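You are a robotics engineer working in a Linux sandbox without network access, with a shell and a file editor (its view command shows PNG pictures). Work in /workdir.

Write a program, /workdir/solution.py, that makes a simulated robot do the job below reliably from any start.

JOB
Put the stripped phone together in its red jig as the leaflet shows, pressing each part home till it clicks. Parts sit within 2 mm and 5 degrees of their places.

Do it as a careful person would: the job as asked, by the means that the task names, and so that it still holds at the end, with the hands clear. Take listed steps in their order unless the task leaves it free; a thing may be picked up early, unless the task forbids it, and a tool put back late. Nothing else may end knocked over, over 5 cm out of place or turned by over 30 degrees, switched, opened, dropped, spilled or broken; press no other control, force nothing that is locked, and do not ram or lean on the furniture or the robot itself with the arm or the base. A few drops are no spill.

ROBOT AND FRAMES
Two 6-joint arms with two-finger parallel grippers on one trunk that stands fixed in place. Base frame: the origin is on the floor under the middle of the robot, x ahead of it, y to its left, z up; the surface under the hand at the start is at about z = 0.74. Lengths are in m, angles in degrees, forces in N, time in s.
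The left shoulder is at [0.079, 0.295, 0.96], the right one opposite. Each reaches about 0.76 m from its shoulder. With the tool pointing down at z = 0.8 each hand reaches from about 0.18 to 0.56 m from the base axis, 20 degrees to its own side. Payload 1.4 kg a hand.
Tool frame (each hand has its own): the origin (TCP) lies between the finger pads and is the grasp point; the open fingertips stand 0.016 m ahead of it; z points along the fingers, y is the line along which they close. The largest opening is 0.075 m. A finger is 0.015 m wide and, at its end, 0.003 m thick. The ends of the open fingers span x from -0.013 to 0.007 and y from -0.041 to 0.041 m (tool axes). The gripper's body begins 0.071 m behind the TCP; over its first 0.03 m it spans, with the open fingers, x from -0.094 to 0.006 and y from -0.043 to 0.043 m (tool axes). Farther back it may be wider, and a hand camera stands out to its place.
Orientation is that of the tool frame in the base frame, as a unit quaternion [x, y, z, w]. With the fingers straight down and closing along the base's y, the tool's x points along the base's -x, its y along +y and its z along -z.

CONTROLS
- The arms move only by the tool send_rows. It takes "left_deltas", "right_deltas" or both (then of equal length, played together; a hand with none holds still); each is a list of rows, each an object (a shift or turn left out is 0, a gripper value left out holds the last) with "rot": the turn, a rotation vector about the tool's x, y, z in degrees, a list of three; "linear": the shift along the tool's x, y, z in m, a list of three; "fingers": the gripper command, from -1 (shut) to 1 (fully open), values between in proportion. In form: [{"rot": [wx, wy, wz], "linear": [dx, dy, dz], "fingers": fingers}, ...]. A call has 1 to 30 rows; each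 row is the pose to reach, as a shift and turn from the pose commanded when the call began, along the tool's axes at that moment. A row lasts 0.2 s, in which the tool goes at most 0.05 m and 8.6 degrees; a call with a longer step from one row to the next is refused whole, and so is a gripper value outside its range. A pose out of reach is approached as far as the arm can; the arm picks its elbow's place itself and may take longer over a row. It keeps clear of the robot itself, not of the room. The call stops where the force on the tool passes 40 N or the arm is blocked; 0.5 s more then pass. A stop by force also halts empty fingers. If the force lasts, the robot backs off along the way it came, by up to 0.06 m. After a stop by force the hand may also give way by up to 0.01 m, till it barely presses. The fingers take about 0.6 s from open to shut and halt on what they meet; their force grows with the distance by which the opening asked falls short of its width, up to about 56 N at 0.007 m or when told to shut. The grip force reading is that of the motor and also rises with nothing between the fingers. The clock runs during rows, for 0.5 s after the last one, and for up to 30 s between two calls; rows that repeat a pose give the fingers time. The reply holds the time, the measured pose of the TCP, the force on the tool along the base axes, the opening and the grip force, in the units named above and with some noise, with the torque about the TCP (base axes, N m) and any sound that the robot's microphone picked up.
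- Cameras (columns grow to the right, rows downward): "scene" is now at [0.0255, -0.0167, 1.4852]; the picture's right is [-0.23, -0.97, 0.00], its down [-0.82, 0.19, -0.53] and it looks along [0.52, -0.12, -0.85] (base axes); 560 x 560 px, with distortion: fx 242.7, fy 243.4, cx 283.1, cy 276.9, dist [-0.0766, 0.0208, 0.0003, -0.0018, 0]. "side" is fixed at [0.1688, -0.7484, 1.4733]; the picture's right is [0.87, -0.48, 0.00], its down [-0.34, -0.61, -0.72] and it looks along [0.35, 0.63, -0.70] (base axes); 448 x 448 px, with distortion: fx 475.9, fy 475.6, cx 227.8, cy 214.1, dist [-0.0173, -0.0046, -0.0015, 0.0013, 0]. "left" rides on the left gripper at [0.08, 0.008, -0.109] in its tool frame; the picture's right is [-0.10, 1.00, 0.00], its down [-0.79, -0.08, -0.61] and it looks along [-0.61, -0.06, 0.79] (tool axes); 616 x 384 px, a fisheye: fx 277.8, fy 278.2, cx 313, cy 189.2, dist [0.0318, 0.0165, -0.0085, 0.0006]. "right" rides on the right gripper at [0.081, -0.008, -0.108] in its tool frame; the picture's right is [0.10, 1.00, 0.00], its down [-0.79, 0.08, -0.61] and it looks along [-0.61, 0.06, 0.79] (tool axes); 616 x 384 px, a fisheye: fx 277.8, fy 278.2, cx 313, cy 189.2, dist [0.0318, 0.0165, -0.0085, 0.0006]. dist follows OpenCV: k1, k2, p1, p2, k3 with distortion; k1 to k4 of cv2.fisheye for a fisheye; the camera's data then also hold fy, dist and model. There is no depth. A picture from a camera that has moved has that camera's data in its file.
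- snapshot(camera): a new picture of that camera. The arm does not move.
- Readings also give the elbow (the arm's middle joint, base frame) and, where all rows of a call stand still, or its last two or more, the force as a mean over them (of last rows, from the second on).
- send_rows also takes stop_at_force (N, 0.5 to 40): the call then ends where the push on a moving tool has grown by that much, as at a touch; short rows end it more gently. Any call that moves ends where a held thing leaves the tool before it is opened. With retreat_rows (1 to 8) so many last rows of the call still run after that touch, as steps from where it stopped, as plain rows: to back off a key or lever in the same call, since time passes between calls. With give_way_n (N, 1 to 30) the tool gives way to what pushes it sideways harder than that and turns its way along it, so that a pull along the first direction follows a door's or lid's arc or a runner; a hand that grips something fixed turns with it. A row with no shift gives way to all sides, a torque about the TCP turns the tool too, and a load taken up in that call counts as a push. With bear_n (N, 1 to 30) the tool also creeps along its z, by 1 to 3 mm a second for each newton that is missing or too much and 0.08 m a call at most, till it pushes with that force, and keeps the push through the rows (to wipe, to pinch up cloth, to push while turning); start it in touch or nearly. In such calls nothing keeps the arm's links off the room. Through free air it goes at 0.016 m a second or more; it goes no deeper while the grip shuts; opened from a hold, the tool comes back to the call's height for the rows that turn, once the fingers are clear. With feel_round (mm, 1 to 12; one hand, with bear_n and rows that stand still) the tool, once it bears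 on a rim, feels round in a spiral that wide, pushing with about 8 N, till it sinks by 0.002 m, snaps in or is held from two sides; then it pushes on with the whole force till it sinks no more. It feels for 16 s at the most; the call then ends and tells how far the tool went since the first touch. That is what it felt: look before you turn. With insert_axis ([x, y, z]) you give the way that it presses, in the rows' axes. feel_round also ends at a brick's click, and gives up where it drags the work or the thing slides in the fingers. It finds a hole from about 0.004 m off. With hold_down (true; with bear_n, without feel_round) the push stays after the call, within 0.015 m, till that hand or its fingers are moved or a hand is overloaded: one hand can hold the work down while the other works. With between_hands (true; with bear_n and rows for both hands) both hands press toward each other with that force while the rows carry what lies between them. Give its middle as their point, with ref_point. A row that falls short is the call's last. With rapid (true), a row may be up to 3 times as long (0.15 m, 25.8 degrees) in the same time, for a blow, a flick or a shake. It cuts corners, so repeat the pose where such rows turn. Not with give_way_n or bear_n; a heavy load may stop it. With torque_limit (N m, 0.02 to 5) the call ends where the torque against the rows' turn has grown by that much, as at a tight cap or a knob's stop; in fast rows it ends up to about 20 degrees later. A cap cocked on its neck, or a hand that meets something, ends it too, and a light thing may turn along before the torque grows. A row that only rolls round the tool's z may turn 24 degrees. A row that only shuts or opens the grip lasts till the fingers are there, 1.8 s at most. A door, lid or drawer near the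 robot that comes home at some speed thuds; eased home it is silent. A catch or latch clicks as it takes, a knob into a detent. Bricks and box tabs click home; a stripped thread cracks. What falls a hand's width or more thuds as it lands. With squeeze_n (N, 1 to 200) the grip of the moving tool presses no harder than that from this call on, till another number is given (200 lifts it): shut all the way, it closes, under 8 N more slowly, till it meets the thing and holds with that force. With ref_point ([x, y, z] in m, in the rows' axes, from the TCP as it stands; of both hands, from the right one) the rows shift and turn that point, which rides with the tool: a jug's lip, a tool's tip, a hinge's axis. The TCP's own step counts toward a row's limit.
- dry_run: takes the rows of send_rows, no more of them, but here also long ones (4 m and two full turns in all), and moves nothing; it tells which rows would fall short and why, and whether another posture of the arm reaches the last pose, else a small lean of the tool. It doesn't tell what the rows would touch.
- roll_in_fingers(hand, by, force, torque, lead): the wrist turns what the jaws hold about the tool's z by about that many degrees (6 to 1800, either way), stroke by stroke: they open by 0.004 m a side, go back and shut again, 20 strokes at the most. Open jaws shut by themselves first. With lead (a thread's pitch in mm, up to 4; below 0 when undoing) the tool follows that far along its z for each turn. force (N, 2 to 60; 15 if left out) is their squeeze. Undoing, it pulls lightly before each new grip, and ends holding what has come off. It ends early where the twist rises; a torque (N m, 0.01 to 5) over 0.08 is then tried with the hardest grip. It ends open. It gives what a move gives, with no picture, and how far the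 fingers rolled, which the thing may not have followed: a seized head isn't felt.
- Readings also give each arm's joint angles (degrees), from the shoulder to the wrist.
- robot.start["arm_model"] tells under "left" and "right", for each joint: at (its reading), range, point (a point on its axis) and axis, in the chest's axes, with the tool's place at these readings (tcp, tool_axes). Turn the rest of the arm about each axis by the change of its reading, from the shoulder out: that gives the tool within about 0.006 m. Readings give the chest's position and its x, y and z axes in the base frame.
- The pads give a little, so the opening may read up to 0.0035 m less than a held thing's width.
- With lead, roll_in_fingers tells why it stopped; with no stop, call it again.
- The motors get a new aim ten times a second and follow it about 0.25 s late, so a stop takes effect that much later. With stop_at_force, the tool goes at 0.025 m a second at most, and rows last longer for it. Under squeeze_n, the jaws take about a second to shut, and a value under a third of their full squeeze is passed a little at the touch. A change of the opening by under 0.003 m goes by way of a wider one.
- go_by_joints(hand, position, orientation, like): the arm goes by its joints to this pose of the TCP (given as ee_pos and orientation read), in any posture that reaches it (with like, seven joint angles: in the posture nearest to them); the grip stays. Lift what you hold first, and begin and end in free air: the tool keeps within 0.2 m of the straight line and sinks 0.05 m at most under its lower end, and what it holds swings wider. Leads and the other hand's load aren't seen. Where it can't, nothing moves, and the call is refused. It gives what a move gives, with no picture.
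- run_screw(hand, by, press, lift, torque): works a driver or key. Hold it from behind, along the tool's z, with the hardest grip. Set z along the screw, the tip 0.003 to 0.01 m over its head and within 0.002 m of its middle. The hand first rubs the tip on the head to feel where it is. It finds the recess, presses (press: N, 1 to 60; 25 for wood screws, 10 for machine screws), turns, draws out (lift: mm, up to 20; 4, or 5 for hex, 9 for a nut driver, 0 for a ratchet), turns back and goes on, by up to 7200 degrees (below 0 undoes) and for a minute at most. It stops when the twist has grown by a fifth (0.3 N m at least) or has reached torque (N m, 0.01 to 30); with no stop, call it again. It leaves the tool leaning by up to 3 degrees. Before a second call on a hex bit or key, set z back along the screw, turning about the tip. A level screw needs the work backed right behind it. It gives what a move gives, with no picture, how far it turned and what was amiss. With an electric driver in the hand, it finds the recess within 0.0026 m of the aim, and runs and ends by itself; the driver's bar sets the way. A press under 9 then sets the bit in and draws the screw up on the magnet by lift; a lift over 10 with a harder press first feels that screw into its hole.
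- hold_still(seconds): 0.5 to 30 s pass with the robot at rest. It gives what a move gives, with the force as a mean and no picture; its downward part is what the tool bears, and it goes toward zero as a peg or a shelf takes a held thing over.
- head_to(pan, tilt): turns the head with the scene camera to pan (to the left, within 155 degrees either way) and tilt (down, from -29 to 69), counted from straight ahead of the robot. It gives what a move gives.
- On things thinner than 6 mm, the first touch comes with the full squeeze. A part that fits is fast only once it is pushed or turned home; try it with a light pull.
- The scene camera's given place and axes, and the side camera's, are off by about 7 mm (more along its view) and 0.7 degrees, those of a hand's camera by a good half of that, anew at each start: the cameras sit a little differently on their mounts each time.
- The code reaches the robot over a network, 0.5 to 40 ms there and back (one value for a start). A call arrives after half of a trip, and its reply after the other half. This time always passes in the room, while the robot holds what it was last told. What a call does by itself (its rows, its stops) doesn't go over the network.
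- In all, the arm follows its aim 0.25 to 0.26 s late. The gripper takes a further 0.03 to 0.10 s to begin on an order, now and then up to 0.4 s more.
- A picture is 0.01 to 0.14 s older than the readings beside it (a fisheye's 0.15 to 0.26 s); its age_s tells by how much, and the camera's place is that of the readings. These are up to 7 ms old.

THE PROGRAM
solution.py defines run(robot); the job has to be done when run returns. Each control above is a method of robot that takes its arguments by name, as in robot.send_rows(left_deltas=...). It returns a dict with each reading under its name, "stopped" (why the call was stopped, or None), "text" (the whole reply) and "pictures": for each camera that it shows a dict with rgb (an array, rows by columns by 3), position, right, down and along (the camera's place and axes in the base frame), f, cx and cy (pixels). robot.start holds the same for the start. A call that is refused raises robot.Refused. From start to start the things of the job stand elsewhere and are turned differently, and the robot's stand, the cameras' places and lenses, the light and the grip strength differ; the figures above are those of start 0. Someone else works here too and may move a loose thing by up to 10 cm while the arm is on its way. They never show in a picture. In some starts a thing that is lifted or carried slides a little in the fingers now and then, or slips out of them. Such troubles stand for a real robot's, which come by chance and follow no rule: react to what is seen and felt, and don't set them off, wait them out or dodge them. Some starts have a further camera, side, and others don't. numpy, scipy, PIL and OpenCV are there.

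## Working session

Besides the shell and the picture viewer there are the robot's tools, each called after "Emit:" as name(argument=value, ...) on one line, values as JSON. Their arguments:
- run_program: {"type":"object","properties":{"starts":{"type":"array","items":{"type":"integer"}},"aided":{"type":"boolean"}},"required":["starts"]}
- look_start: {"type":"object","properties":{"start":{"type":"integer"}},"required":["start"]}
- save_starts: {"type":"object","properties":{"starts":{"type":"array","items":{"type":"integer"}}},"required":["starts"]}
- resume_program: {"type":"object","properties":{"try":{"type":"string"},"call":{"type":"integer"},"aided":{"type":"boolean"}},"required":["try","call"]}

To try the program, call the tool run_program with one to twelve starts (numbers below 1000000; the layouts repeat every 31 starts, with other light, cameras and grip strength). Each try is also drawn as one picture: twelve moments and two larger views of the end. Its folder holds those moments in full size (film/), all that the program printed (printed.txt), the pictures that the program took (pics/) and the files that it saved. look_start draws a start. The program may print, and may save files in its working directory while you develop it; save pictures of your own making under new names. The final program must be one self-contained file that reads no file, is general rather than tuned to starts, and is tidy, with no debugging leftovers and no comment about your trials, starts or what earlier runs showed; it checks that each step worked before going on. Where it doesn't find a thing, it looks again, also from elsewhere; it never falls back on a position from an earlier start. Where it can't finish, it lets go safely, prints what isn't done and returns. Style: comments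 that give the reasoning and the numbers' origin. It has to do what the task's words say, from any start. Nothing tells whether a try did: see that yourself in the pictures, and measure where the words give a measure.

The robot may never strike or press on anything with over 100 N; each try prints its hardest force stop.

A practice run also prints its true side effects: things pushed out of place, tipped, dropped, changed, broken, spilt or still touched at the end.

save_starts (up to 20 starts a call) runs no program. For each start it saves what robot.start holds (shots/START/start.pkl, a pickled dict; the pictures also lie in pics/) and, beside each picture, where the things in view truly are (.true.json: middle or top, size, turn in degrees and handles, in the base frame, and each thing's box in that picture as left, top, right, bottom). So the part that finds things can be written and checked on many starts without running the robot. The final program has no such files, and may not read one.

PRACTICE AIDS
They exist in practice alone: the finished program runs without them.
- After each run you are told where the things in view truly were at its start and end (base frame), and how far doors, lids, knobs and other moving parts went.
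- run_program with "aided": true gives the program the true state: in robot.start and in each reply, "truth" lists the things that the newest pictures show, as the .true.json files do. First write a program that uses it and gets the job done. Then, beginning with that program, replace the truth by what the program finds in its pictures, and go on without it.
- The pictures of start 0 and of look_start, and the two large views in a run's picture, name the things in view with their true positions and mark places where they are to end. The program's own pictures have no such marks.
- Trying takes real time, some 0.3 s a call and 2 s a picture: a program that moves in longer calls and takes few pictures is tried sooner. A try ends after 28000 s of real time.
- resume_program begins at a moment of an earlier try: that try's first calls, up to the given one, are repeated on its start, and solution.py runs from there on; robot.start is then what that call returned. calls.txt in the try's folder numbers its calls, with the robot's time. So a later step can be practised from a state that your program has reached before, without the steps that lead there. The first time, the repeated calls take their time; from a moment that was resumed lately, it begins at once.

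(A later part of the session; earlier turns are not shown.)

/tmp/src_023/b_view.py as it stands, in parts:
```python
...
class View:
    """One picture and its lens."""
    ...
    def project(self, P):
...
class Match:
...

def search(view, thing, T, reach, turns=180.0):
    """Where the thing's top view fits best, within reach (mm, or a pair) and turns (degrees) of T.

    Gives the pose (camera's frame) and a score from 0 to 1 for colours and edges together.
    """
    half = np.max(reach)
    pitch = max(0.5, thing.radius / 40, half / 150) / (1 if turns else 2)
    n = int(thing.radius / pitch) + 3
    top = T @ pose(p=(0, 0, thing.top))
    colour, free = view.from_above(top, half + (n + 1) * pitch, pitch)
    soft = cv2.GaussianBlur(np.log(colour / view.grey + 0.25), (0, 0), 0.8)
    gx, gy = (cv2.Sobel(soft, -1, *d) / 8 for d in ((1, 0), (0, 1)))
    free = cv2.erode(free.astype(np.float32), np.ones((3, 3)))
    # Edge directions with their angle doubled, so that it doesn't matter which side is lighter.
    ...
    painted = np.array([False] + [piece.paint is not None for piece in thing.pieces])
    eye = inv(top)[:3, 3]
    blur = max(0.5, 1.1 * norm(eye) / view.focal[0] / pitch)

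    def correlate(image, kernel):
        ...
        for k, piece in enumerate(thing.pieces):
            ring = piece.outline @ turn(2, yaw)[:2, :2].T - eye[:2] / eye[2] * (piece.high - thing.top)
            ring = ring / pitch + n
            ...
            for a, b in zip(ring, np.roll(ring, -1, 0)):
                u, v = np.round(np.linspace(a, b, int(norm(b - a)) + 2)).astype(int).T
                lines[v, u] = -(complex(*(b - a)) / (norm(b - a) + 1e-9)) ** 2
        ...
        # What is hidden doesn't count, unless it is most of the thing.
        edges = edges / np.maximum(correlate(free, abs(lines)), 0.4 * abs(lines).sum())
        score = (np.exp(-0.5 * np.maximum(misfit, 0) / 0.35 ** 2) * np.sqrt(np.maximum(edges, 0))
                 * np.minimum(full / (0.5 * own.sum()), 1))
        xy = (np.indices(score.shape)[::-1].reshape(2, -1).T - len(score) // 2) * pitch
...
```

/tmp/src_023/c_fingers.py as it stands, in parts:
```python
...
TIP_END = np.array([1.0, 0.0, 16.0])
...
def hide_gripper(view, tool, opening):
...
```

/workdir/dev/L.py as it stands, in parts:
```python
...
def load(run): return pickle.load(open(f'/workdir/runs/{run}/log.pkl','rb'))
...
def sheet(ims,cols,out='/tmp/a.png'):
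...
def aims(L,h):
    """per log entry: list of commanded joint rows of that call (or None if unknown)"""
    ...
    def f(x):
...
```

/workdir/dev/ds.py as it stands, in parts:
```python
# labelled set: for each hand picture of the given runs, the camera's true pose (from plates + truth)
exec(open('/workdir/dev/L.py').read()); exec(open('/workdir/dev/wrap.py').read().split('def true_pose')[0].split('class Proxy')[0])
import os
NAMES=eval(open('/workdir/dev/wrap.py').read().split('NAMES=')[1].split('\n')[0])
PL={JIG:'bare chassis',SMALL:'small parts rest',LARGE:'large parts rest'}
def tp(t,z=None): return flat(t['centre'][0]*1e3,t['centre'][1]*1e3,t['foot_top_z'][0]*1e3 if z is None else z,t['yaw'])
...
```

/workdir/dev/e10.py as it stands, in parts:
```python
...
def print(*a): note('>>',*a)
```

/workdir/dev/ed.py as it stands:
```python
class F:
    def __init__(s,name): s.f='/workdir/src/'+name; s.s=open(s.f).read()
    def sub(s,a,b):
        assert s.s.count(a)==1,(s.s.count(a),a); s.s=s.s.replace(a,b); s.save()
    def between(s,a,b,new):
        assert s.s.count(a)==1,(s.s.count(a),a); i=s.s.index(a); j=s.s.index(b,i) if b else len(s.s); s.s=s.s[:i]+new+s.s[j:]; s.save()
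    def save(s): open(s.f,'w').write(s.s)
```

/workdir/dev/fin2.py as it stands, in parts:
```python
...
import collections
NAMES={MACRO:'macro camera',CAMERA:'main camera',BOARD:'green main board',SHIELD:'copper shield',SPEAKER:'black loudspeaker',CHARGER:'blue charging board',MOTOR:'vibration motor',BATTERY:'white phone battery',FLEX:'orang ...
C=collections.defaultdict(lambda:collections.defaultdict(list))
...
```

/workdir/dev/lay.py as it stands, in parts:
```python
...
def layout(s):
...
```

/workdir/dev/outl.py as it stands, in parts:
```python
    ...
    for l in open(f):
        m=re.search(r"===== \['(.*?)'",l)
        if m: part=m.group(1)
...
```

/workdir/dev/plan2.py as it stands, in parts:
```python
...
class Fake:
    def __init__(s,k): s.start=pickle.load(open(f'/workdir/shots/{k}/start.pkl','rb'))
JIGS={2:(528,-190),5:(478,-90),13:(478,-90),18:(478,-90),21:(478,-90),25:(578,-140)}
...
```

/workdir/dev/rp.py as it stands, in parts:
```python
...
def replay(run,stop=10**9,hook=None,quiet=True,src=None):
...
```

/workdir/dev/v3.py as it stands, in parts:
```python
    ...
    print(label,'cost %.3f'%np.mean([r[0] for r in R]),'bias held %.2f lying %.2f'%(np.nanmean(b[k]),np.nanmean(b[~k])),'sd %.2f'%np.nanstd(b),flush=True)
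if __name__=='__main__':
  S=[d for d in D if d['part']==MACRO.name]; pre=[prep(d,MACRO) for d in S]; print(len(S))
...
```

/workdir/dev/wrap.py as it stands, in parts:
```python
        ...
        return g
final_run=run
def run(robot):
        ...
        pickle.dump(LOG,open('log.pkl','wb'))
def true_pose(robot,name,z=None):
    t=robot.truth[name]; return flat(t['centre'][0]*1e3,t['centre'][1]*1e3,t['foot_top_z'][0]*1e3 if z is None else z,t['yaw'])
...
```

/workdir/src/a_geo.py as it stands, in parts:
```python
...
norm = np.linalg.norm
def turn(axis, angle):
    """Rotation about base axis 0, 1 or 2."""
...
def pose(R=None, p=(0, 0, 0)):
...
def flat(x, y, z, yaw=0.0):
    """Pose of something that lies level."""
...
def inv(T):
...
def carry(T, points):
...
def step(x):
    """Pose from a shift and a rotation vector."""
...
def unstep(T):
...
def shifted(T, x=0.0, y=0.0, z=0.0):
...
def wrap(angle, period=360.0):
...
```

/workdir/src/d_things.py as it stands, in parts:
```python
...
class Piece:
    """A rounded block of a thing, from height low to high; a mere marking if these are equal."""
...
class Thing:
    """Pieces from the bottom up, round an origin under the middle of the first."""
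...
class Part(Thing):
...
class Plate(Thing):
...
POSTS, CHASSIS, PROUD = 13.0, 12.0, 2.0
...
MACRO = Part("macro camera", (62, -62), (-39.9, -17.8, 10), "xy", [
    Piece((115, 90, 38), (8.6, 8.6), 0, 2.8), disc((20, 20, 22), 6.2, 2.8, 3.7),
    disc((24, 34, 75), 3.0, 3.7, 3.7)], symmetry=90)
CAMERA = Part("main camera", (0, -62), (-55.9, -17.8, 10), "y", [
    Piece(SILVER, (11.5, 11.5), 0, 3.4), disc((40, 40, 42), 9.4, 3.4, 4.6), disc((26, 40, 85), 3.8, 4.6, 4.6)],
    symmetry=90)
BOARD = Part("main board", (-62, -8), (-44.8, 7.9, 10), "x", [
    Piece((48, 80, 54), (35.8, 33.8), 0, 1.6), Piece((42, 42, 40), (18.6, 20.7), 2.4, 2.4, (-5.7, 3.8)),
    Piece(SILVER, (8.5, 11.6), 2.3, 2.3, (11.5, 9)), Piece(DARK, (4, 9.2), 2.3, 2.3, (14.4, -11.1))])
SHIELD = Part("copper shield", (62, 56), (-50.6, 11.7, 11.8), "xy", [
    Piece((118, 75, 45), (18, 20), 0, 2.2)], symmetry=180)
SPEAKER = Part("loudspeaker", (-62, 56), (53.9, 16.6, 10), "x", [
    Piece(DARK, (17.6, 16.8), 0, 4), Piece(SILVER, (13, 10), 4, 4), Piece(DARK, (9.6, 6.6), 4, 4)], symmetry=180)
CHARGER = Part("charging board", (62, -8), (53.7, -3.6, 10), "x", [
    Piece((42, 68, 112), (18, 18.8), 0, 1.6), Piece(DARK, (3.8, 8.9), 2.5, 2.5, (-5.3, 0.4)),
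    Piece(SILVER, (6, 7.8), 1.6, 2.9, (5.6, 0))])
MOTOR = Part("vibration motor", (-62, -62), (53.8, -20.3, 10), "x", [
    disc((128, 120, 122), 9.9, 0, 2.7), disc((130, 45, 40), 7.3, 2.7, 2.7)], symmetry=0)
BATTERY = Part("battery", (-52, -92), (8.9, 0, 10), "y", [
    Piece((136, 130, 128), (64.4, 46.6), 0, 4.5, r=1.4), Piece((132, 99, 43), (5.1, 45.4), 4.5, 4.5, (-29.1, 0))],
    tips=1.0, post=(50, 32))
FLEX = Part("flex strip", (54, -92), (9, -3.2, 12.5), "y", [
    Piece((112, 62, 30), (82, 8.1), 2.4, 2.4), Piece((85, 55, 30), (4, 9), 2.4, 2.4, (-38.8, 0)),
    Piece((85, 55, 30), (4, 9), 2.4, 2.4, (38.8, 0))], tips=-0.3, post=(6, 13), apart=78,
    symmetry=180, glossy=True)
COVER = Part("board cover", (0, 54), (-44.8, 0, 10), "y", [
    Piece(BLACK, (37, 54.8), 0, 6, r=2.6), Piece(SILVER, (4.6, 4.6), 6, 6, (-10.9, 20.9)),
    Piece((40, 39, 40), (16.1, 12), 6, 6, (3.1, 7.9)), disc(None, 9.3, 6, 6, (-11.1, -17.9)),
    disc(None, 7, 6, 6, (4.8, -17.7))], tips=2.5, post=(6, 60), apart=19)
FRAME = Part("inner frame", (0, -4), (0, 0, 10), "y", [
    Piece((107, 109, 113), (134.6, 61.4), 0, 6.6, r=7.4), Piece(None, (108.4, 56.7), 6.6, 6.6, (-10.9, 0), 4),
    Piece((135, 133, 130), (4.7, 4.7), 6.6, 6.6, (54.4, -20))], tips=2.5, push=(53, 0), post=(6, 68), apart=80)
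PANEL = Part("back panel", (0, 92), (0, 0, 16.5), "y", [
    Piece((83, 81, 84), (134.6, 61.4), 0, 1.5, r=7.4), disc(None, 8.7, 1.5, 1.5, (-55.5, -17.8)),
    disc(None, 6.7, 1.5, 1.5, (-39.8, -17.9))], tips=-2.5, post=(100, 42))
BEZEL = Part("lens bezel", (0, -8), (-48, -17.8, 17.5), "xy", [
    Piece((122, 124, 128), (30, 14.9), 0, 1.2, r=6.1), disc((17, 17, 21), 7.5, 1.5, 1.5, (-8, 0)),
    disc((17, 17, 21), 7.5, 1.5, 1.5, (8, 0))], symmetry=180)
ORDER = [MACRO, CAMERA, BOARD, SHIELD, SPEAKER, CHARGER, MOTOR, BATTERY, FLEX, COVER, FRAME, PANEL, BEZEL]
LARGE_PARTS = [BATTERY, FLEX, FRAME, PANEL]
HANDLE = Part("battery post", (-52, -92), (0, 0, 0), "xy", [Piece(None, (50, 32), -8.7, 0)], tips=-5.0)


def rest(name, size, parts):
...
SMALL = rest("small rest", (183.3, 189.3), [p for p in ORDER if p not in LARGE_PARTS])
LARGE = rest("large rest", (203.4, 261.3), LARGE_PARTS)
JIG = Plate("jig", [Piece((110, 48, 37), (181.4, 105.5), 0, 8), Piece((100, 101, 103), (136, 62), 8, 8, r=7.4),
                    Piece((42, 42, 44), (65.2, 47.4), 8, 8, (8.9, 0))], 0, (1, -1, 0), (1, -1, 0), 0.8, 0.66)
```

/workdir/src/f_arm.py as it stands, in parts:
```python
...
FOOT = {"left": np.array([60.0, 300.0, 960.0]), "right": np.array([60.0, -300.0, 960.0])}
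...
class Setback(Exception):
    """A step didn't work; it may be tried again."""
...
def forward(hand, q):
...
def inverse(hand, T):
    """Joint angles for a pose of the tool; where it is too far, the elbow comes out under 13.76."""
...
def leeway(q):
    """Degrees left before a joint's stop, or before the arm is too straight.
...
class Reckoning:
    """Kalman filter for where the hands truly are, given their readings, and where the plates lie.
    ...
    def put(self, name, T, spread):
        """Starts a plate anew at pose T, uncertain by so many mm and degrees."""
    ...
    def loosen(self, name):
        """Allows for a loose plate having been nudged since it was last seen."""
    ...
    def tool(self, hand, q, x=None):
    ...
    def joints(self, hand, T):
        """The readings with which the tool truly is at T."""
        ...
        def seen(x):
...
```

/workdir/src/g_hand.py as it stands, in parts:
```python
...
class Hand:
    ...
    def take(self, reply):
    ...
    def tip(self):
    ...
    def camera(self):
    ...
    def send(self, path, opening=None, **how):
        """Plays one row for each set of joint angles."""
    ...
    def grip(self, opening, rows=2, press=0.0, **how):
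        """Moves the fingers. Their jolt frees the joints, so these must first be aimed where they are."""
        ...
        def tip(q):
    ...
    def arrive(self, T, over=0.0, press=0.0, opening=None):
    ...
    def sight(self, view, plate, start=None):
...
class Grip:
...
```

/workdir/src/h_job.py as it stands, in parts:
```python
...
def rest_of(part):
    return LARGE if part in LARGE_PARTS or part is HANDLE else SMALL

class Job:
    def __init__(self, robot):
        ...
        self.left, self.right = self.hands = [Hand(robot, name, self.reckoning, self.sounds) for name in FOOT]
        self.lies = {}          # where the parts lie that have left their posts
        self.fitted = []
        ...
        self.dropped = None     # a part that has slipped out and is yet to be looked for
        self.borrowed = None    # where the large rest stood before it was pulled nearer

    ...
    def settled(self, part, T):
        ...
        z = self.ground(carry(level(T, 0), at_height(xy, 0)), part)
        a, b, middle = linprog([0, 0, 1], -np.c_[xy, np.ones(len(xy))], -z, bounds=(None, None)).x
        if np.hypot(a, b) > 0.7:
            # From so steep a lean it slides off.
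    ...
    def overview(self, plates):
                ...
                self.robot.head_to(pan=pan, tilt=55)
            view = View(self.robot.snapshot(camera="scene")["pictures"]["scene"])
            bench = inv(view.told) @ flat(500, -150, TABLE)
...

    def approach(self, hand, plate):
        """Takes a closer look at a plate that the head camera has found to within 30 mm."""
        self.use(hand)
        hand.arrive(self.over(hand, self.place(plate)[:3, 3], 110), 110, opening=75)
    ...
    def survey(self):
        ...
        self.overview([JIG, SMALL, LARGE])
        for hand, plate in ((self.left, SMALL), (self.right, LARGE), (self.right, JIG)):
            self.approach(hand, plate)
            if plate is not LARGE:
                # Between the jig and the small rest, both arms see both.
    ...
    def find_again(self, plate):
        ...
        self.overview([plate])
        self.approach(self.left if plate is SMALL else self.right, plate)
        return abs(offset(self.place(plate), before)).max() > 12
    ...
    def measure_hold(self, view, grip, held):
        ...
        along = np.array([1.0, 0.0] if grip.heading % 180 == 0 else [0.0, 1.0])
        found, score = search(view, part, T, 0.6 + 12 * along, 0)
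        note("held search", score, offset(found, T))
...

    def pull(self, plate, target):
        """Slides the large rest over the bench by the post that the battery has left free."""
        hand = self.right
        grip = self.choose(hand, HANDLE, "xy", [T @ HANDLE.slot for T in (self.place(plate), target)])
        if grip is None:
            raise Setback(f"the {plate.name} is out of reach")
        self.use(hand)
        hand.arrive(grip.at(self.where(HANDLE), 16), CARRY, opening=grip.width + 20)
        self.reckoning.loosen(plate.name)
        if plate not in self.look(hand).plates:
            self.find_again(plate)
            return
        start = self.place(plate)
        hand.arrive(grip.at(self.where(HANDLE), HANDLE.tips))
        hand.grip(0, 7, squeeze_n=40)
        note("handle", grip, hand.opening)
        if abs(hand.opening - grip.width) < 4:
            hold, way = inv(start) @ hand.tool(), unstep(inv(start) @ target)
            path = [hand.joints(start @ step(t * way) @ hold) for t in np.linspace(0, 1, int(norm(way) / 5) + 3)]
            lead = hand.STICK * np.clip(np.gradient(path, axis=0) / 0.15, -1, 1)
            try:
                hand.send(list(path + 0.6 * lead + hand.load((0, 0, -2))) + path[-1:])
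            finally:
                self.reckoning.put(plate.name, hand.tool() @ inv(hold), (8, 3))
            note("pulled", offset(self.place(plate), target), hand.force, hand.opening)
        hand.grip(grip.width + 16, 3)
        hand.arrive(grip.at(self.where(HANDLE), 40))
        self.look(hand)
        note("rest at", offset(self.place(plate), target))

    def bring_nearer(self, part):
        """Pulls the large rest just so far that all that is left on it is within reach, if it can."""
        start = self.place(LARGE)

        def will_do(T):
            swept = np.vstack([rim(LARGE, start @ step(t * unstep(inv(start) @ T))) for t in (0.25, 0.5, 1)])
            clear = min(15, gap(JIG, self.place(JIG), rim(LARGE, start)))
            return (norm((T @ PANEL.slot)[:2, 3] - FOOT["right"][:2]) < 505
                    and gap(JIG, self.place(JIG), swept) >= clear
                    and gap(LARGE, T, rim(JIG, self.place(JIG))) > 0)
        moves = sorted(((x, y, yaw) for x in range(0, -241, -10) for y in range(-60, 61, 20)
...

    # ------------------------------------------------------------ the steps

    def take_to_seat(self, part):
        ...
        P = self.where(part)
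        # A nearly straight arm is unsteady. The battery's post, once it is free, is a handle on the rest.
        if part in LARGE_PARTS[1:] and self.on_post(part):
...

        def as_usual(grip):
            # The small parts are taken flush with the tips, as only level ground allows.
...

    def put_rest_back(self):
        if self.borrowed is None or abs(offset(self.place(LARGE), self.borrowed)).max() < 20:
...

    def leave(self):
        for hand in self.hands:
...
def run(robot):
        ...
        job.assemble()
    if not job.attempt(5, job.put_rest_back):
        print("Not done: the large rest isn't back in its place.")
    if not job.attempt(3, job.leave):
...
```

```bash
cd /workdir; cat > /tmp/q.py <<'E'
exec(open('/workdir/dev/L.py').read())
L=load('025_start9'); A=aims(L,'right')
for i in range(421,429):
    t,r,c=L[i]; f=[x for x in r.get('truth') or [] if 'flex' in x['name']]
    print(i,c[0],len(c[1].get('right_deltas',[])),r['right_ee_pos'],r['right_force'],r['right_grip_width'],f and (f[0]['centre'],f[0]['tilt'],f[0]['foot_top_z']))
i=425
print(np.array([np.r_[carry(forward('right',q),TIP_END),q] for q in A[i][1]]).round(0))
E
python3 /tmp/q.py
```

```text
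421 send_rows 14 [0.4759, -0.3475, 0.7578] [-1.4, 0.5, 1.3] 0.0245 ([0.481, -0.345, 0.75], 5, [0.745, 0.754])
422 send_rows 13 [0.4761, -0.3479, 0.7585] [0.1, 0.3, 0.8] 0.0245 ([0.481, -0.345, 0.75], 5, [0.745, 0.754])
423 send_rows 13 [0.4764, -0.3479, 0.7607] [0.0, 0.2, 0.3] 0.0245 ([0.481, -0.345, 0.75], 5, [0.745, 0.754])
424 send_rows 7 [0.4751, -0.3489, 0.7563] [0.0, -0.6, 3.1] 0.0074 ([0.477, -0.345, 0.749], 7, [0.748, 0.751])
425 send_rows 30 [0.3939, -0.1725, 0.8092] [2.8, 0.0, 0.1] 0.0074 ([0.391, -0.183, 0.8], 4, [0.796, 0.804])
426 send_rows 30 [0.317, -0.0418, 0.7644] [0.2, -1.3, 1.3] 0.0074 ([0.323, -0.068, 0.751], 5, [0.747, 0.755])
427 send_rows 6 [0.316, -0.0427, 0.7615] [-0.5, 0.8, 6.6] 0.0074 ([0.323, -0.069, 0.749], 4, [0.746, 0.752])
428 send_rows 2 [0.3157, -0.0425, 0.762] [0.0, -0.9, 3.1] 0.0224 ([0.323, -0.069, 0.741], 0, [0.74, 0.742])
[[ 484. -349.  774.  -13.   44.   89.   45.   -2.   78.]
 [ 483. -349.  794.  -13.   41.   88.   48.   -2.   78.]
 [ 483. -349.  794.  -13.   41.   88.   48.   -2.   78.]
 [ 483. -348.  795.  -13.   41.   88.   48.   -2.   78.]
 [ 483. -346.  796.  -13.   41.   88.   48.   -2.   77.]
 [ 482. -342.  797.  -12.   41.   89.   48.   -2.   75.]
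 [ 481. -336.  798.  -12.   40.   89.   48.   -2.   73.]
 [ 479. -328.  799.  -10.   40.   89.   47.   -2.   71.]
 [ 476. -320.  800.   -9.   39.   90.   47.   -2.   67.]
 [ 473. -310.  800.   -8.   39.   90.   47.   -2.   64.]
 [ 469. -300.  801.   -6.   38.   91.   46.   -2.   59.]
 [ 464. -288.  801.   -4.   38.   92.   46.   -2.   55.]
 [ 458. -277.  802.   -2.   37.   93.   46.   -1.   50.]
 [ 452. -265.  802.   -0.   37.   93.   45.   -1.   44.]
 [ 446. -253.  802.    2.   36.   94.   45.   -1.   38.]
 [ 442. -247.  802.    3.   36.   95.   44.   -1.   35.]
 [ 439. -241.  801.    5.   36.   95.   44.   -1.   32.]
 [ 435. -236.  801.    6.   35.   96.   44.   -1.   29.]
 [ 431. -230.  801.    7.   35.   96.   44.   -1.   26.]
 [ 428. -224.  800.    9.   35.   97.   43.   -1.   23.]
 [ 424. -219.  800.   10.   34.   97.   43.   -1.   19.]
 [ 420. -213.  800.   11.   34.   98.   43.   -1.   16.]
 [ 417. -208.  799.   13.   34.   98.   42.   -1.   12.]
 [ 413. -203.  799.   14.   34.   99.   42.   -1.    9.]
 [ 410. -197.  799.   15.   33.  100.   42.   -1.    6.]
 [ 407. -192.  798.   17.   33.  100.   41.   -1.    2.]
 [ 403. -187.  798.   18.   33.  101.   41.   -1.   -1.]
 [ 400. -182.  798.   19.   32.  101.   41.   -0.   -5.]
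 [ 397. -177.  797.   21.   32.  102.   41.   -0.   -9.]
 [ 394. -172.  797.   22.   32.  102.   40.   -0.  -12.]]
```

```bash
cd /workdir; mkdir -p ds3; cat > dev/dump3.py <<'E'
# in-hand and locate views with truth
import sys,pickle,numpy as np; sys.path.insert(0,'/workdir/dev'); import rp
for run in sys.argv[1:]:
    out=[]
    def hook(G,R):
        J=G['Job']; mh,lk,lo=J.measure_hold,J.look,J.locate; st={}
        def truth(self,part):
            t=self.robot.truth; return t.get(G['NAMES'][part]),t.get('bare chassis')
        def measure_hold(self,view,grip,held):
            st['p']=dict(kind='held',run=run,i=R.i,part=grip.part.name,grip=(grip.heading,grip.lean,grip.along),held=held,pic=self.right.picture,opening=self.right.opening,in_camera=self.right.in_camera,grey=view.grey)
            return mh(self,view,grip,held)
        def look(self,hand,view=None):
            v=lk(self,hand,view)
            if view is not None and 'p' in st:
                d=st.pop('p'); part=hand.held[0].part; d.update(camera=hand.camera(),jig=self.place(G['JIG']),truth=truth(self,part)); out.append(d)
            return v
        def locate(self,hand,view,part,half):
            out.append(dict(kind='locate',run=run,i=R.i,part=part.name,pic=hand.picture,opening=hand.opening,in_camera=hand.in_camera,grey=view.grey,camera=hand.camera(),jig=self.place(G['JIG']),before=self.where(part),half=half,truth=truth(self,part)))
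            return lo(self,hand,view,part,half)
        J.measure_hold,J.look,J.locate=measure_hold,look,locate
    try: rp.replay(run,hook=hook)
    except Exception as e: print(run,'err',repr(e))
    pickle.dump(out,open('/workdir/ds3/%s.pkl'%run,'wb')); print(run,len(out),flush=True)
E
export OMP_NUM_THREADS=1 OPENBLAS_NUM_THREADS=1; (timeout 3000 python3 dev/dump3.py 023_start17 023_start20 023_start26 023_start1 023_start3 022_start14 022_start25 > /tmp/d1.txt 2>&1 &) ; (timeout 3000 python3 dev/dump3.py 023_start6 023_start16 023_start25 022_start17 022_start2 022_start5 023_start14 > /tmp/d2.txt 2>&1 &) ; sleep 240; cat /tmp/d1.txt /tmp/d2.txt
```

```text
023_start17 66
023_start20 64
023_start6 68
023_start16 err AssertionError((169, 'send_rows', 'snapshot'))
023_start16 23
023_start25 12
```

```bash
cd /workdir; cat > dev/dump4.py <<'E'
# hunt views with the camera pose in the true frame
exec(open('/workdir/dev/L.py').read()); import re
def note(*a): pass
exec(open('/workdir/dev/wrap.py').read().split('final_run=run')[1].split("def true_pose")[1].join(['def true_pose','']))
class Fake:
    def __init__(s,r): s.start=r; s.n=0; s.truth={}
    def snapshot(s,camera): return s.cur
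for run in sys.argv[1:]:
    L=load(run); want={}; part=None; first=True
    for l in open(f'/workdir/runs/{run}/notes.txt'):
        m=re.search(r"===== \['(.*?)'",l)
        if m: part=m.group(1)
        m=re.search(r'look (\d+) ',l)
        if m: n=int(m.group(1))
        if l.split()[:1]==['hunt']:
            if n not in want: want[n]=(part,first)
            first=False
        elif not m: first=True
    R=Fake(L[0][1]); job=Job(R); K=job.reckoning; out=[]; seen=set(); lastT={}
    for i,(t,r,c) in enumerate(L):
        for x in r.get('truth') or []: R.truth[x['name']]=x
        if i>max(want,default=0): break
        if not c or c[0]!='snapshot' or c[1]['camera']=='scene': continue
        for p,nm in ((JIG,'bare chassis'),(SMALL,'small parts rest'),(LARGE,'large parts rest')):
            if nm in R.truth:
                T=true_pose(R,nm,740)
                if p is JIG: T=flat(round((T[0,3]-28)/50)*50+28,round((T[1,3]+40)/50)*50-40,740,-90)
                if p not in lastT or abs(T-lastT[p]).max()>2: K.put(p.name,T,(0.01,0.01) if p is JIG else (1,0.7)); lastT[p]=T
            elif p.name not in K.slot: K.put(p.name,flat(2000,0,740),(1,1))
        hand=job.left if c[1]['camera']=='left' else job.right
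        if i not in want and i>120 and i%3: continue
        hand.take(r); R.cur=r; view=hand.look()
        if hand not in seen:
            p=SMALL if hand is job.left else LARGE
            S,sc=search(view,p,inv(hand.camera())@job.place(p),55,10)
            if hand.sight(view,p,S): seen.add(hand)
        job.look(hand,view)
        if i in want:
            out.append(dict(run=run,i=i,part=want[i][0],first=want[i][1],hand=hand.name,pic=hand.picture,opening=hand.opening,in_camera=hand.in_camera,grey=view.grey,camera=hand.camera(),tip=hand.tip(),plates={p.name:job.place(p) for p in (JIG,SMALL,LARGE)},seen=[p.name for p in view.plates],truth=dict(R.truth)))
    pickle.dump(out,open(f'/workdir/ds3/h{run}.pkl','wb')); print(run,len(out),sum(bool(o['seen']) for o in out),flush=True); del L
E
python3 - <<'E'
import pickle
L=pickle.load(open('/workdir/shots/0/start.pkl','rb')) if 0 else None
import json,glob
print(set(t['name'] for f in glob.glob('/workdir/shots/[0-9]/pics/*.true.json') for t in (lambda j: j if isinstance(j,list) else j.get('things',j.get('truth')))(json.load(open(f))) if 'rest' in t['name'] or 'jig' in t['name']))
E
cat /tmp/d1.txt /tmp/d2.txt; free -m
```

```text
{'large parts rest', 'small parts rest'}
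023_start17 66
023_start20 64
023_start26 69
023_start6 68
023_start16 err AssertionError((169, 'send_rows', 'snapshot'))
023_start16 23
023_start25 12
               total        used        free      shared  buff/cache   available
Mem:            3987        1025        2393          13         802        2961
Swap:              0           0           0
```

```bash
cd /workdir; cp -r src /tmp/src_025; python3 - <<'E'
exec(open('/workdir/dev/ed.py').read())
f=F('d_things.py')
f.sub('''HANDLE = Part("battery post", (-52, -92), (0, 0, 0), "xy", [Piece(None, (50, 32), -8.7, 0)], tips=-5.0)
''','')
f.sub('''JIG = Plate("jig"''','''# Once it is free, the post of one of these parts serves as a handle on its rest.
HANDLE = {SMALL: BOARD, LARGE: BATTERY}
JIG = Plate("jig"''')
f=F('h_job.py')
f.sub('''    return LARGE if part in LARGE_PARTS or part is HANDLE else SMALL''','''    return LARGE if part in LARGE_PARTS else SMALL''')
f.sub('''        self.lies = {}          # where''','''        self.beside = {SMALL: self.left, LARGE: self.right, JIG: self.right}
        self.lies = {}          # where''')
f.sub('''        self.borrowed = None    # where the large rest stood before it was pulled nearer''','''        self.borrowed = {}      # where the rests stood before they were pulled nearer''')
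f.sub('''        a, b, middle = linprog([0, 0, 1], -np.c_[xy, np.ones(len(xy))], -z, bounds=(None, None)).x
''','''        # Slopes have a price, so that it stays level unless it overhangs by more than 2.5 mm.
        *both_ways, middle = linprog([2.5] * 4 + [1], -np.c_[xy, -xy, np.ones(len(xy))], -z).x
        a, b = np.subtract(both_ways[:2], both_ways[2:])
''')
f.sub('''    def approach(self, hand, plate):
        """Takes a closer look at a plate that the head camera has found to within 30 mm."""
        self.use(hand)''','''    def approach(self, plate):
        """Takes a closer look at a plate that the head camera has found to within 30 mm."""
        hand = self.beside[plate]
        self.use(hand)''')
f.between('''        for hand, plate in ((self.left, SMALL), (self.right, LARGE), (self.right, JIG)):''','''            if plate is not LARGE:''','''        for plate, hand in self.beside.items():
            self.approach(plate)
''')
f.sub('''        self.approach(self.left if plate is SMALL else self.right, plate)''','''        self.approach(plate)''')
f.between('''    def pull(self, plate, target):''','''    # ------------------------------------------------------------ the steps''','''    def pull(self, plate, target):
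        """Slides a rest over the bench by a free post."""
        hand, slot = self.beside[plate], HANDLE[plate].slot
        post = Thing("post", [Piece(None, HANDLE[plate].post, plate.top - POSTS, 0)])
        grip = self.choose(hand, post, "xy", [T @ slot for T in (self.place(plate), target)])
        if grip is None:
            raise Setback(f"the {plate.name} is out of reach")
        self.use(hand)
        hand.arrive(grip.at(self.place(plate) @ slot, 16), CARRY, opening=grip.width + 20)
        self.reckoning.loosen(plate.name)
        if plate not in self.look(hand).plates:
            self.find_again(plate)
            return
        start = self.place(plate)
        hand.arrive(grip.at(start @ slot, -5))
        hand.grip(0, 7, squeeze_n=40)
        note("handle", grip, hand.opening)
        if abs(hand.opening - grip.width) < 4:
            hold, way = inv(start) @ hand.tool(), unstep(inv(start) @ target)
            path = [hand.joints(start @ step(t * way) @ hold) for t in np.linspace(0, 1, int(norm(way) / 5) + 3)]
            lead = hand.STICK * np.clip(np.gradient(path, axis=0) / 0.15, -1, 1)
            try:
                hand.send(list(path + 0.6 * lead + hand.load((0, 0, -2))) + path[-1:])
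            finally:
                self.reckoning.put(plate.name, hand.tool() @ inv(hold), (8, 3))
            note("pulled", offset(self.place(plate), target), hand.force, hand.opening)
        hand.grip(grip.width + 16, 3)
        hand.arrive(grip.at(self.place(plate) @ slot, 40))
        self.look(hand)
        note("rest at", offset(self.place(plate), target))

    def too_far(self, part, P, spare):
        """Whether the part at P could be taken only with a nearly straight arm, which is unsteady."""
        if part in LARGE_PARTS:
            return not self.seating_grip(part, P, least=spare)
        return min(norm(P[:2, 3] - foot[:2]) for foot in FOOT.values()) > 555

    def bring_nearer(self, part):
        """Pulls the part's rest just so far that all that is left on it is well within reach, if it can."""
        plate = rest_of(part)
        start, foot = self.place(plate), FOOT[self.beside[plate].name]
        left = [p for p in self.to_do() if rest_of(p) is plate]

        def will_do(T):
            swept = np.vstack([rim(plate, start @ step(t * unstep(inv(start) @ T))) for t in (0.25, 0.5, 1)])
            clear = min(15, gap(JIG, self.place(JIG), rim(plate, start)))
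            return (max(norm((T @ p.slot)[:2, 3] - foot[:2]) for p in left) < 505
                    and gap(JIG, self.place(JIG), swept) >= clear
                    and gap(plate, T, rim(JIG, self.place(JIG))) > 0)
        for x, y, yaw in sorted(product(range(0, -241, -10), range(-60, 61, 20), (0, -10, 10, -20, 20)), key=norm):
            T = shifted(start, x, y) @ flat(0, 0, 0, yaw)
            if will_do(T) and not self.too_far(part, T @ part.slot, 16):
                note("pull by", x, y, yaw)
                self.borrowed.setdefault(plate, start)
                self.lies.pop(part, None)
                self.pull(plate, T)
                return True
        return False

''')
f.between('''        # A nearly straight arm is unsteady. The battery's post''','''        def as_usual''','''        if (self.on_post(part) and HANDLE[rest_of(part)] in self.fitted and self.too_far(part, P, 8)
                and self.bring_nearer(part)):
            return

''')
f.between('''    def put_rest_back(self):''','''    def leave''','''    def put_back(self, plate):
        if abs(offset(self.place(plate), self.borrowed[plate])).max() < 20:
            return True
        self.pull(plate, self.borrowed[plate])
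        return False

''')
f.sub('''    if not job.attempt(5, job.put_rest_back):
        print("Not done: the large rest isn't back in its place.")''','''    for plate in job.borrowed:
        if not job.attempt(5, job.put_back, plate):
            print(f"Not done: the {plate.name} isn't back in its place.")''')
E
cat > dev/plan.py <<'E'
exec(open('/workdir/dev/L.py').read())
sys.path.insert(0,'dev'); import lay
def note(*a): pass
class Fake:
    def __init__(s,k): s.start=pickle.load(open(f'/workdir/shots/{k}/start.pkl','rb'))
JIGS={2:(528,-190),5:(528,-90),13:(478,-90),18:(478,-90),21:(478,-90),25:(578,-140)}
class Stop(Exception): pass
for s in map(int,sys.argv[1:]) if sys.argv[1:] else range(31):
    L,_=lay.layout(s); t0=time.time()
    job=Job(Fake(s)); K=job.reckoning; job.right.picture=job.robot.start['pictures']['right']
    jig=JIGS[s] if L['jig'] is None else L['jig']*1e3
    K.put(SMALL.name,flat(*L['small'][0]*1e3,740,L['small'][1]),(1,1)); K.put(LARGE.name,flat(*L['large'][0]*1e3,740,L['large'][1]),(1,1)); K.put(JIG.name,flat(*jig,740,-90),(1,1))
    r=[]
    def pull(pl,T):
        post=Thing("post", [Piece(None, HANDLE[pl].post, -8.7, 0)])
        g=job.choose(job.beside[pl],post,'xy',[U@HANDLE[pl].slot for U in (job.place(pl),T)])
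        r.append('PULL%s %s %s'%(pl.name[0],(T-job.place(pl))[:2,3].round(),g)); K.put(pl.name,T,(1,1))
    job.pull=pull
    def pick(hand,g,least=0):
        p=g.part
        if p in LARGE_PARTS or g.lean>20: r.append(f'{p.name[:4]}{hand.name[0]}{(g.heading,g.lean,g.along,round(leeway(inverse(hand.name,g.at(job.where(p))))))}')
        raise Stop
    job.pick=pick
    for p in ORDER:
        try:
            for k in range(3): job.take_to_seat(p)
            r.append('LOOP')
        except Stop: pass
        except Lost: r.append('LOST '+p.name)
        job.fitted.append(p); job.lies[p]=job.seat(p)
    print(s,np.array(jig),' '.join(r).replace(', ',','),flush=True)
E
cat /tmp/d1.txt /tmp/d2.txt; export OMP_NUM_THREADS=1 OPENBLAS_NUM_THREADS=1; timeout 560 python3 dev/plan.py 2 6 7 9 12 14 15 17 25 27 30 3 5
```

```text
023_start17 66
023_start20 64
023_start26 69
023_start6 68
023_start16 err AssertionError((169, 'send_rows', 'snapshot'))
023_start16 23
023_start25 12
022_start17 65
2 [ 528 -190] PULLs [-90.  40.] Grip(90,0,0) battr(0,0,0,25) flexr(180,0,0,21) inner(0,-4,0,29) PULLl [-60.  20.] Grip(90,0,0) backr(0,-4,0,23)
6 [478. -90.] PULLs [-60.  20.] Grip(90,0,0) battr(180,0,0,34) flexr(180,0,-10,25) inner(180,0,0,33) PULLl [-40.   0.] Grip(90,0,0) backr(180,-4,0,21)
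7 [ 528. -140.] PULLs [-50.  20.] Grip(0,0,0) battr(180,0,0,15) flexr(0,-20,-10,29) inner(0,-20,0,24) backr(180,0,0,13)
9 [ 478. -240.] battr(0,0,0,24) flexr(180,0,-10,20) PULLs [-50.  20.] Grip(90,4,0) inner(0,0,0,30) PULLl [-50.  20.] Grip(90,0,0) backr(180,-4,0,21)
12 [ 478. -140.] PULLs [-60.  20.] Grip(0,0,0) battr(180,0,0,37) flexr(180,0,-10,38) inner(180,0,0,25) PULLl [-60.   0.] Grip(90,0,0) backr(180,4,-20,24)
14 [ 578. -140.] PULLs [-70.  40.] Grip(90,0,0) battr(0,-20,20,14) flexr(0,-24,-10,26) inner(0,-24,-10,19) PULLl [-100.   20.] Grip(90,0,0) backr(180,36,-10,50)
15 [ 478. -190.] PULLs [-50.  20.] Grip(0,0,0) battr(0,0,0,38) flexr(0,0,-20,22) inner(0,0,-20,16) backr(0,24,-20,10)
17 [ 578. -140.] PULLs [-80.  40.] Grip(90,0,0) battr(0,-16,10,14) flexr(0,-20,-10,29) inner(0,-24,0,24) PULLl [-80.  20.] Grip(90,0,0) backr(180,36,-10,48)
25 [ 578 -140] PULLs [-70.  40.] Grip(90,0,0) battr(0,-8,0,10) PULLl [-200.    0.] Grip(90,12,0) flexr(0,-20,-10,24) inner(0,-20,0,20) PULLl [-10.   0.] Grip(90,0,0) backr(0,-16,0,13)
27 [ 478. -190.] PULLs [-80.  40.] Grip(180,0,0) battr(0,0,0,21) flexr(180,0,-10,23) inner(180,0,0,31) PULLl [-40.   0.] Grip(90,0,0) backr(0,-4,0,21)
30 [ 478. -140.] PULLs [-100.   40.] Grip(90,20,0) battr(0,-16,0,36) flexr(0,-16,-10,19) inner(0,-12,20,21) backr(0,-4,10,17)
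3 [478. -90.] battr(180,0,0,38) flexr(180,0,0,28) inner(180,-4,0,32) PULLl [-50.   0.] Grip(90,0,0) backr(180,-4,0,20)
5 [528 -90] PULLs [-40.  20.] Grip(180,8,0) battr(0,-24,20,34) flexr(0,-24,-10,22) inner(0,-16,30,21) backr(180,0,-30,8)
```

```bash
cd /workdir; cat /tmp/d1.txt /tmp/d2.txt | wc -l; cat > dev/h3.py <<'E'
exec(open('/workdir/dev/L.py').read()); import collections
def note(*a): pass
BY={p.name:p for p in ORDER}
def tp(t,z=None): return flat(t['centre'][0]*1e3,t['centre'][1]*1e3,t['foot_top_z'][0]*1e3 if z is None else z,t['yaw'])
def mkview(d):
    v=View(d['pic']); v.grey=d['grey']; hide_gripper(v,d['in_camera'],d['opening']); return v
class H: pass
def held_errors(files,fn=None):
    E=collections.defaultdict(list)
    for f in files:
        for d in pickle.load(open(f,'rb')):
            if d['kind']!='held' or not d['truth'][0]: continue
            p=BY[d['part']]; job=Job.__new__(Job); job.right=H(); job.right.in_camera=d['in_camera']; job.right.opening=d['opening']
            g=Grip(p,*d['grip'])
            try: h=job.measure_hold(mkview(d),g,d['held'])
            except Setback: E[p.name].append((d['run'],d['i'],g.lean,9,9,9)); continue
            m=offset(d['camera']@d['in_camera']@h,d['jig']@p.seat); t=offset(tp(d['truth'][0]),tp(d['truth'][1],740)@p.seat)
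            m0=offset(d['camera']@d['in_camera']@d['held'],d['jig']@p.seat)
            e=turn(2,-g.heading)[:2,:2]@(m-t)[:2]; e0=turn(2,-g.heading)[:2,:2]@(m0-t)[:2]
            E[p.name].append((d['run'],d['i'],g.lean,e[0],e[1],e0[0]))
    return E
def report(E):
    for p,v in E.items():
        a=np.array([x[2:] for x in v]); s=''
        for lo,hi in ((-40,-9),(-8,8),(9,20),(21,40)):
            k=(a[:,0]>=lo)&(a[:,0]<=hi)
            if k.any(): s+=' | %d..%d n%d %+.1f±%.1f (asis %+.1f±%.1f)'%(lo,hi,k.sum(),a[k,1].mean(),a[k,1].std(),a[k,3].mean(),a[k,3].std())
        print('%-9s'%p[-9:],s)
if __name__=='__main__': report(held_errors(sorted(glob.glob('/workdir/ds3/0*.pkl'))))
E
export OMP_NUM_THREADS=1 OPENBLAS_NUM_THREADS=1; time python3 dev/h3.py
```

```text
10
ro camera  | -8..8 n11 +0.7±0.5 (asis +0.5±1.7) | 9..20 n8 -0.1±0.5 (asis +2.1±1.4)
in camera  | -8..8 n8 +0.2±0.4 (asis +0.4±0.5) | 9..20 n4 +0.3±0.3 (asis +1.0±0.7) | 21..40 n6 -1.1±0.4 (asis +0.8±0.5)
ain board  | -8..8 n11 -0.1±0.7 (asis +0.4±0.6) | 9..20 n10 -0.6±0.6 (asis +0.5±0.6) | 21..40 n8 -0.9±1.4 (asis +0.1±1.4)
er shield  | -8..8 n4 -1.2±0.4 (asis +0.0±0.3) | 9..20 n12 -1.5±0.8 (asis -0.4±0.9) | 21..40 n3 -1.9±0.4 (asis +0.2±0.2)
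udspeaker  | -8..8 n7 +0.6±0.4 (asis +0.6±0.9) | 9..20 n9 +0.0±0.5 (asis +1.0±0.5)
ing board  | -8..8 n10 -0.5±0.7 (asis -0.0±0.9) | 9..20 n4 -0.7±0.3 (asis +0.4±0.2)
ion motor  | -8..8 n15 +0.1±0.4 (asis +0.2±0.5)
battery    | -8..8 n15 +0.5±0.4 (asis +0.8±0.8) | 21..40 n4 -1.0±0.5 (asis -0.2±0.5)
lex strip  | -40..-9 n3 -0.1±0.3 (asis +2.4±2.4) | -8..8 n10 +0.4±0.6 (asis +0.6±0.8)
ard cover  | -40..-9 n5 +0.5±0.3 (asis +0.4±0.3) | -8..8 n5 -0.4±1.4 (asis +0.3±0.2) | 9..20 n4 -0.3±0.4 (asis +0.8±0.6)
ner frame  | -8..8 n15 +0.1±0.5 (asis +0.1±0.7)
ack panel  | -40..-9 n2 +0.9±0.1 (asis +1.5±0.1) | -8..8 n4 +0.0±0.3 (asis +1.1±1.1) | 9..20 n4 -0.2±0.5 (asis +1.1±0.7) | 21..40 n5 -0.4±0.5 (asis -1.5±1.4)
ens bezel  | -8..8 n9 +0.9±0.5 (asis +0.8±1.0) | 9..20 n7 +0.9±0.7 (asis +0.9±0.4)
real	1m59.295s
user	1m9.652s
sys	0m3.426s
```

```bash
cd /workdir; python3 - <<'E'
exec(open('/workdir/dev/ed.py').read())
f=F('b_view.py')
f.sub('''def search(view, thing, T, reach, turns=180.0):''','''def search(view, thing, T, reach, turns=180.0, shown=0.5):''')
f.sub('''    Gives the pose (camera's frame) and a score from 0 to 1 for colours and edges together.
''','''    Gives the pose (camera's frame) and a score from 0 to 1 for colours and edges together, which
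    falls off where less of the thing is in sight than the share given as shown.
''')
f.between('''            ring = piece.outline @ turn(2, yaw)''','''                u, v = np.round(np.linspace(a, b''','''            ring, foot = ((piece.outline @ turn(2, yaw)[:2, :2].T - eye[:2] / eye[2] * (z - thing.top)) / pitch + n
                          for z in (piece.high, piece.low))
            cv2.fillPoly(label, [np.round(16 * ring).astype(np.int32)], k + 1, shift=4)
            # On the side that faces the camera, the clearest edge is at the foot.
            ring = cv2.convexHull(np.vstack([ring, foot]).astype(np.float32))[:, 0]
            for a, b in zip(ring, np.roll(ring, -1, 0)):
''')
f.sub('''    n = int(thing.radius / pitch) + 3
    top = T @ pose(p=(0, 0, thing.top))
''','''    top = T @ pose(p=(0, 0, thing.top))
    eye = inv(top)[:3, 3]
    slant = np.clip(eye[:2] / eye[2], -3, 3)
    n = int((thing.radius + abs(slant).max() * thing.height) / pitch) + 3
''')
f.sub('''    eye = inv(top)[:3, 3]
    blur''','''    blur''')
f.sub('''eye[:2] / eye[2] * (z - thing.top)) / pitch + n''','''slant * (z - thing.top)) / pitch + n''')
f.sub('''np.maximum(correlate(free, abs(lines)), 0.4 * abs(lines).sum())''','''np.maximum(correlate(free, abs(lines)), 0.8 * shown * abs(lines).sum())''')
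f.sub('''np.minimum(full / (0.5 * own.sum()), 1))''','''np.minimum(full / (shown * own.sum()), 1))''')
f=F('h_job.py')
f.sub('''search(view, part, T, 0.6 + 12 * along, 0)''','''search(view, part, T, 0.6 + 12 * along, 0, shown=0.15)''')
E
export OMP_NUM_THREADS=1 OPENBLAS_NUM_THREADS=1; cat /tmp/d1.txt /tmp/d2.txt | wc -l; time python3 dev/h3.py
```

```text
12
ro camera  | -8..8 n15 +0.6±0.5 (asis +0.3±1.5) | 9..20 n10 +0.4±0.5 (asis +1.5±1.7)
in camera  | -8..8 n10 +0.5±0.4 (asis +0.2±0.6) | 9..20 n4 +0.5±0.3 (asis +1.0±0.7) | 21..40 n8 -1.0±0.6 (asis +0.0±1.4)
ain board  | -8..8 n13 +0.0±0.6 (asis +0.2±0.7) | 9..20 n10 -0.6±0.6 (asis +0.5±0.6) | 21..40 n11 -0.7±1.3 (asis -0.2±1.3)
er shield  | -8..8 n7 -0.7±0.6 (asis -0.1±0.3) | 9..20 n12 +0.6±0.7 (asis -0.4±0.9) | 21..40 n5 +0.9±0.3 (asis -0.4±0.7)
udspeaker  | -8..8 n9 +0.7±0.4 (asis +0.4±0.9) | 9..20 n11 +0.1±0.4 (asis +0.8±0.7)
ing board  | -8..8 n12 -0.4±0.7 (asis -0.1±0.8) | 9..20 n6 -0.4±0.4 (asis +0.1±0.5)
ion motor  | -8..8 n19 +0.1±0.4 (asis +0.0±0.5)
battery    | -40..-9 n2 -0.6±0.0 (asis -0.9±0.0) | -8..8 n17 +0.6±0.6 (asis +0.8±0.8) | 21..40 n4 -1.0±0.6 (asis -0.2±0.5)
lex strip  | -40..-9 n5 +0.0±0.3 (asis +3.2±2.1) | -8..8 n13 +0.5±0.5 (asis +0.5±0.8) | 21..40 n2 +0.5±0.4 (asis +2.4±0.3)
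ard cover  | -40..-9 n7 +0.7±0.4 (asis -0.1±0.9) | -8..8 n7 -0.1±1.3 (asis +0.3±0.2) | 9..20 n4 -0.3±0.4 (asis +0.8±0.6)
ner frame  | -40..-9 n2 -0.3±0.0 (asis -1.2±0.1) | -8..8 n19 -0.1±0.5 (asis -0.1±1.0)
ack panel  | -40..-9 n4 +0.1±0.8 (asis +0.0±1.5) | -8..8 n6 +0.2±0.4 (asis +0.5±1.2) | 9..20 n4 +0.1±0.1 (asis +1.1±0.7) | 21..40 n5 +0.6±0.5 (asis -1.5±1.4)
ens bezel  | -8..8 n11 +0.9±0.5 (asis +0.6±1.0) | 9..20 n9 +0.7±0.6 (asis +0.6±0.7)
real	1m47.407s
user	1m28.556s
sys	0m4.505s
```

```bash
cd /workdir; export OMP_NUM_THREADS=1 OPENBLAS_NUM_THREADS=1; pkill -f dump3.py; (timeout 4000 python3 dev/dump4.py 025_start24 025_start19 025_start2 025_start4 025_start14 025_start0 025_start12 025_start25 025_start28 025_start9 > /tmp/d4.txt 2>&1 &)
cat > /tmp/q.py <<'E'
exec(open('/workdir/dev/L.py').read())
def note(*a): print(*a)
L=load('025_start14')
class Fake:
    def __init__(s,r): s.start=r; s.n=0
    def snapshot(s,camera): return s.cur
R=Fake(L[0][1]); job=Job(R); h=job.right; g=Grip(FRAME,0,-24,-10)
for i in (603,607,612,617,621,642,645,650,657,660):
    R.cur=L[i][1]; h.take(R.cur); v=h.look(); v.grey=np.median(v.rgb[100:200,60:140].reshape(-1,3),0)
    job.measure_hold(v,g,inv(g.at(np.eye(4),2.2)))
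E
python3 /tmp/q.py
```

```text
held search 0.5154098476828233 [ 2.69 -0.    0.  ]
in hand [ 0.75 -0.28  1.5   0.13 -0.32 -0.02] [0.02 0.02 0.08 0.12 0.11 0.03] 61.400000000000006
held search 0.5269937788383087 [ 1.79 -0.    0.  ]
in hand [ 0.78 -0.25  1.53  0.11 -0.19  0.02] [0.02 0.02 0.07 0.12 0.1  0.03] 61.400000000000006
held search 0.537834422717516 [ 1.79 -0.    0.  ]
in hand [ 0.76 -0.26  1.43  0.03  0.05 -0.04] [0.02 0.02 0.07 0.13 0.1  0.03] 61.400000000000006
held search 0.5425393238431856 [ 1.79 -0.    0.  ]
in hand [ 0.72 -0.22  1.38  0.11  0.53  0.01] [0.02 0.02 0.07 0.12 0.09 0.03] 61.400000000000006
held search 0.5220517610421459 [ 1.79 -0.    0.  ]
in hand [ 0.71 -0.24  1.4   0.15  0.7   0.03] [0.02 0.02 0.06 0.12 0.09 0.03] 61.400000000000006
held search 0.546696002005212 [ 1.79 -0.    0.  ]
in hand [ 1.91 -0.01  1.21 -0.08  0.98  1.05] [0.05 0.03 0.11 0.15 0.16 0.04] 61.6
held search 0.4795662620919445 [ 1.79 -0.    0.  ]
in hand [ 0.52 -0.62  2.92 -0.15 -1.01  0.33] [0.03 0.03 0.09 0.14 0.14 0.04] 61.6
held search 0.5351739603165571 [ 1.79 -0.    0.  ]
in hand [ 0.64 -0.62  3.19 -0.33 -0.71  0.27] [0.03 0.03 0.1  0.13 0.15 0.04] 61.6
held search 0.5520031179306043 [0. 0. 0.]
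in hand [ 0.68 -0.7   3.58 -0.35 -0.89  0.25] [0.03 0.03 0.1  0.13 0.16 0.04] 61.6
held search 0.5169634244414721 [ 1.79 -0.    0.  ]
in hand [ 0.53 -0.62  2.89 -0.2  -0.62  0.33] [0.03 0.03 0.09 0.14 0.14 0.04] 61.6
```

```bash
cd /workdir; sleep 420; cat /tmp/d4.txt
```

```text
025_start24 43 43
025_start19 29 29
025_start2 99 99
025_start4 106 106
025_start14 89 89
025_start0 22 22
025_start12 54 54
025_start25 50 48
025_start28 80 80
025_start9 51 51
```

```bash
cd /workdir; cat > dev/h4.py <<'E'
exec(open('/workdir/dev/h3.py').read().split("class H")[0])
NAMES={MACRO:'macro camera',CAMERA:'main camera',BOARD:'green main board',SHIELD:'copper shield',SPEAKER:'black loudspeaker',CHARGER:'blue charging board',MOTOR:'vibration motor',BATTERY:'white phone battery',FLEX:'orange flex strip',COVER:'black board cover',FRAME:'silver inner frame',PANEL:'grey back panel',BEZEL:'twin lens bezel'}
def hunts():
    for f in sorted(glob.glob('/workdir/ds3/h*.pkl')):
        for d in pickle.load(open(f,'rb')):
            d['p']=BY[d['part']]; d['t']=d['truth'][NAMES[d['p']]]; yield d
def mkjob(d):
    job=Job.__new__(Job); job.reckoning=K=Reckoning(); job.not_at=[]
    for n,T in d['plates'].items(): K.put(n,T,(1,1))
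    job.fitted=ORDER[:ORDER.index(d['p'])]; job.lies={p:job.seat(p) for p in job.fitted}
    for p in job.fitted:
        t=d['truth'][NAMES[p]]
        if norm(1e3*np.array(t['centre'][:2])-job.seat(p)[:2,3])>8: job.lies[p]=tp(t)
    return job
E
cat > /tmp/q.py <<'E'
exec(open('/workdir/dev/h4.py').read())
seen=set(); ims=[]
for d in hunts():
    t=d['t']; key=(d['run'],d['part'])
    if t['tilt']>40 and key not in seen:
        v=mkview(d); c=1e3*np.array(t['centre']); u,w=v.project(carry(inv(d['camera']),c)).round().astype(int)
        if not(40<u<576 and 30<w<354) or v.free[w,u]<1 or norm(c-d['camera'][:3,3])>200: continue
        seen.add(key); r=28 if d['p'].radius<20 else 70
        im=np.pad(v.rgb,((80,80),(80,80),(0,0)))[w-r+80:w+r+80,u-r+80:u+r+80].astype(np.uint8); im=cv2.resize(im,(280,280),interpolation=cv2.INTER_CUBIC)
        cv2.putText(im,'%s %s %d'%(d['run'][9:],d['part'][-8:],t['tilt']),(3,14),0,.5,(255,255,0)); ims.append(im)
sheet(ims,5)
E
python3 /tmp/q.py
```

```text
(no output)
```

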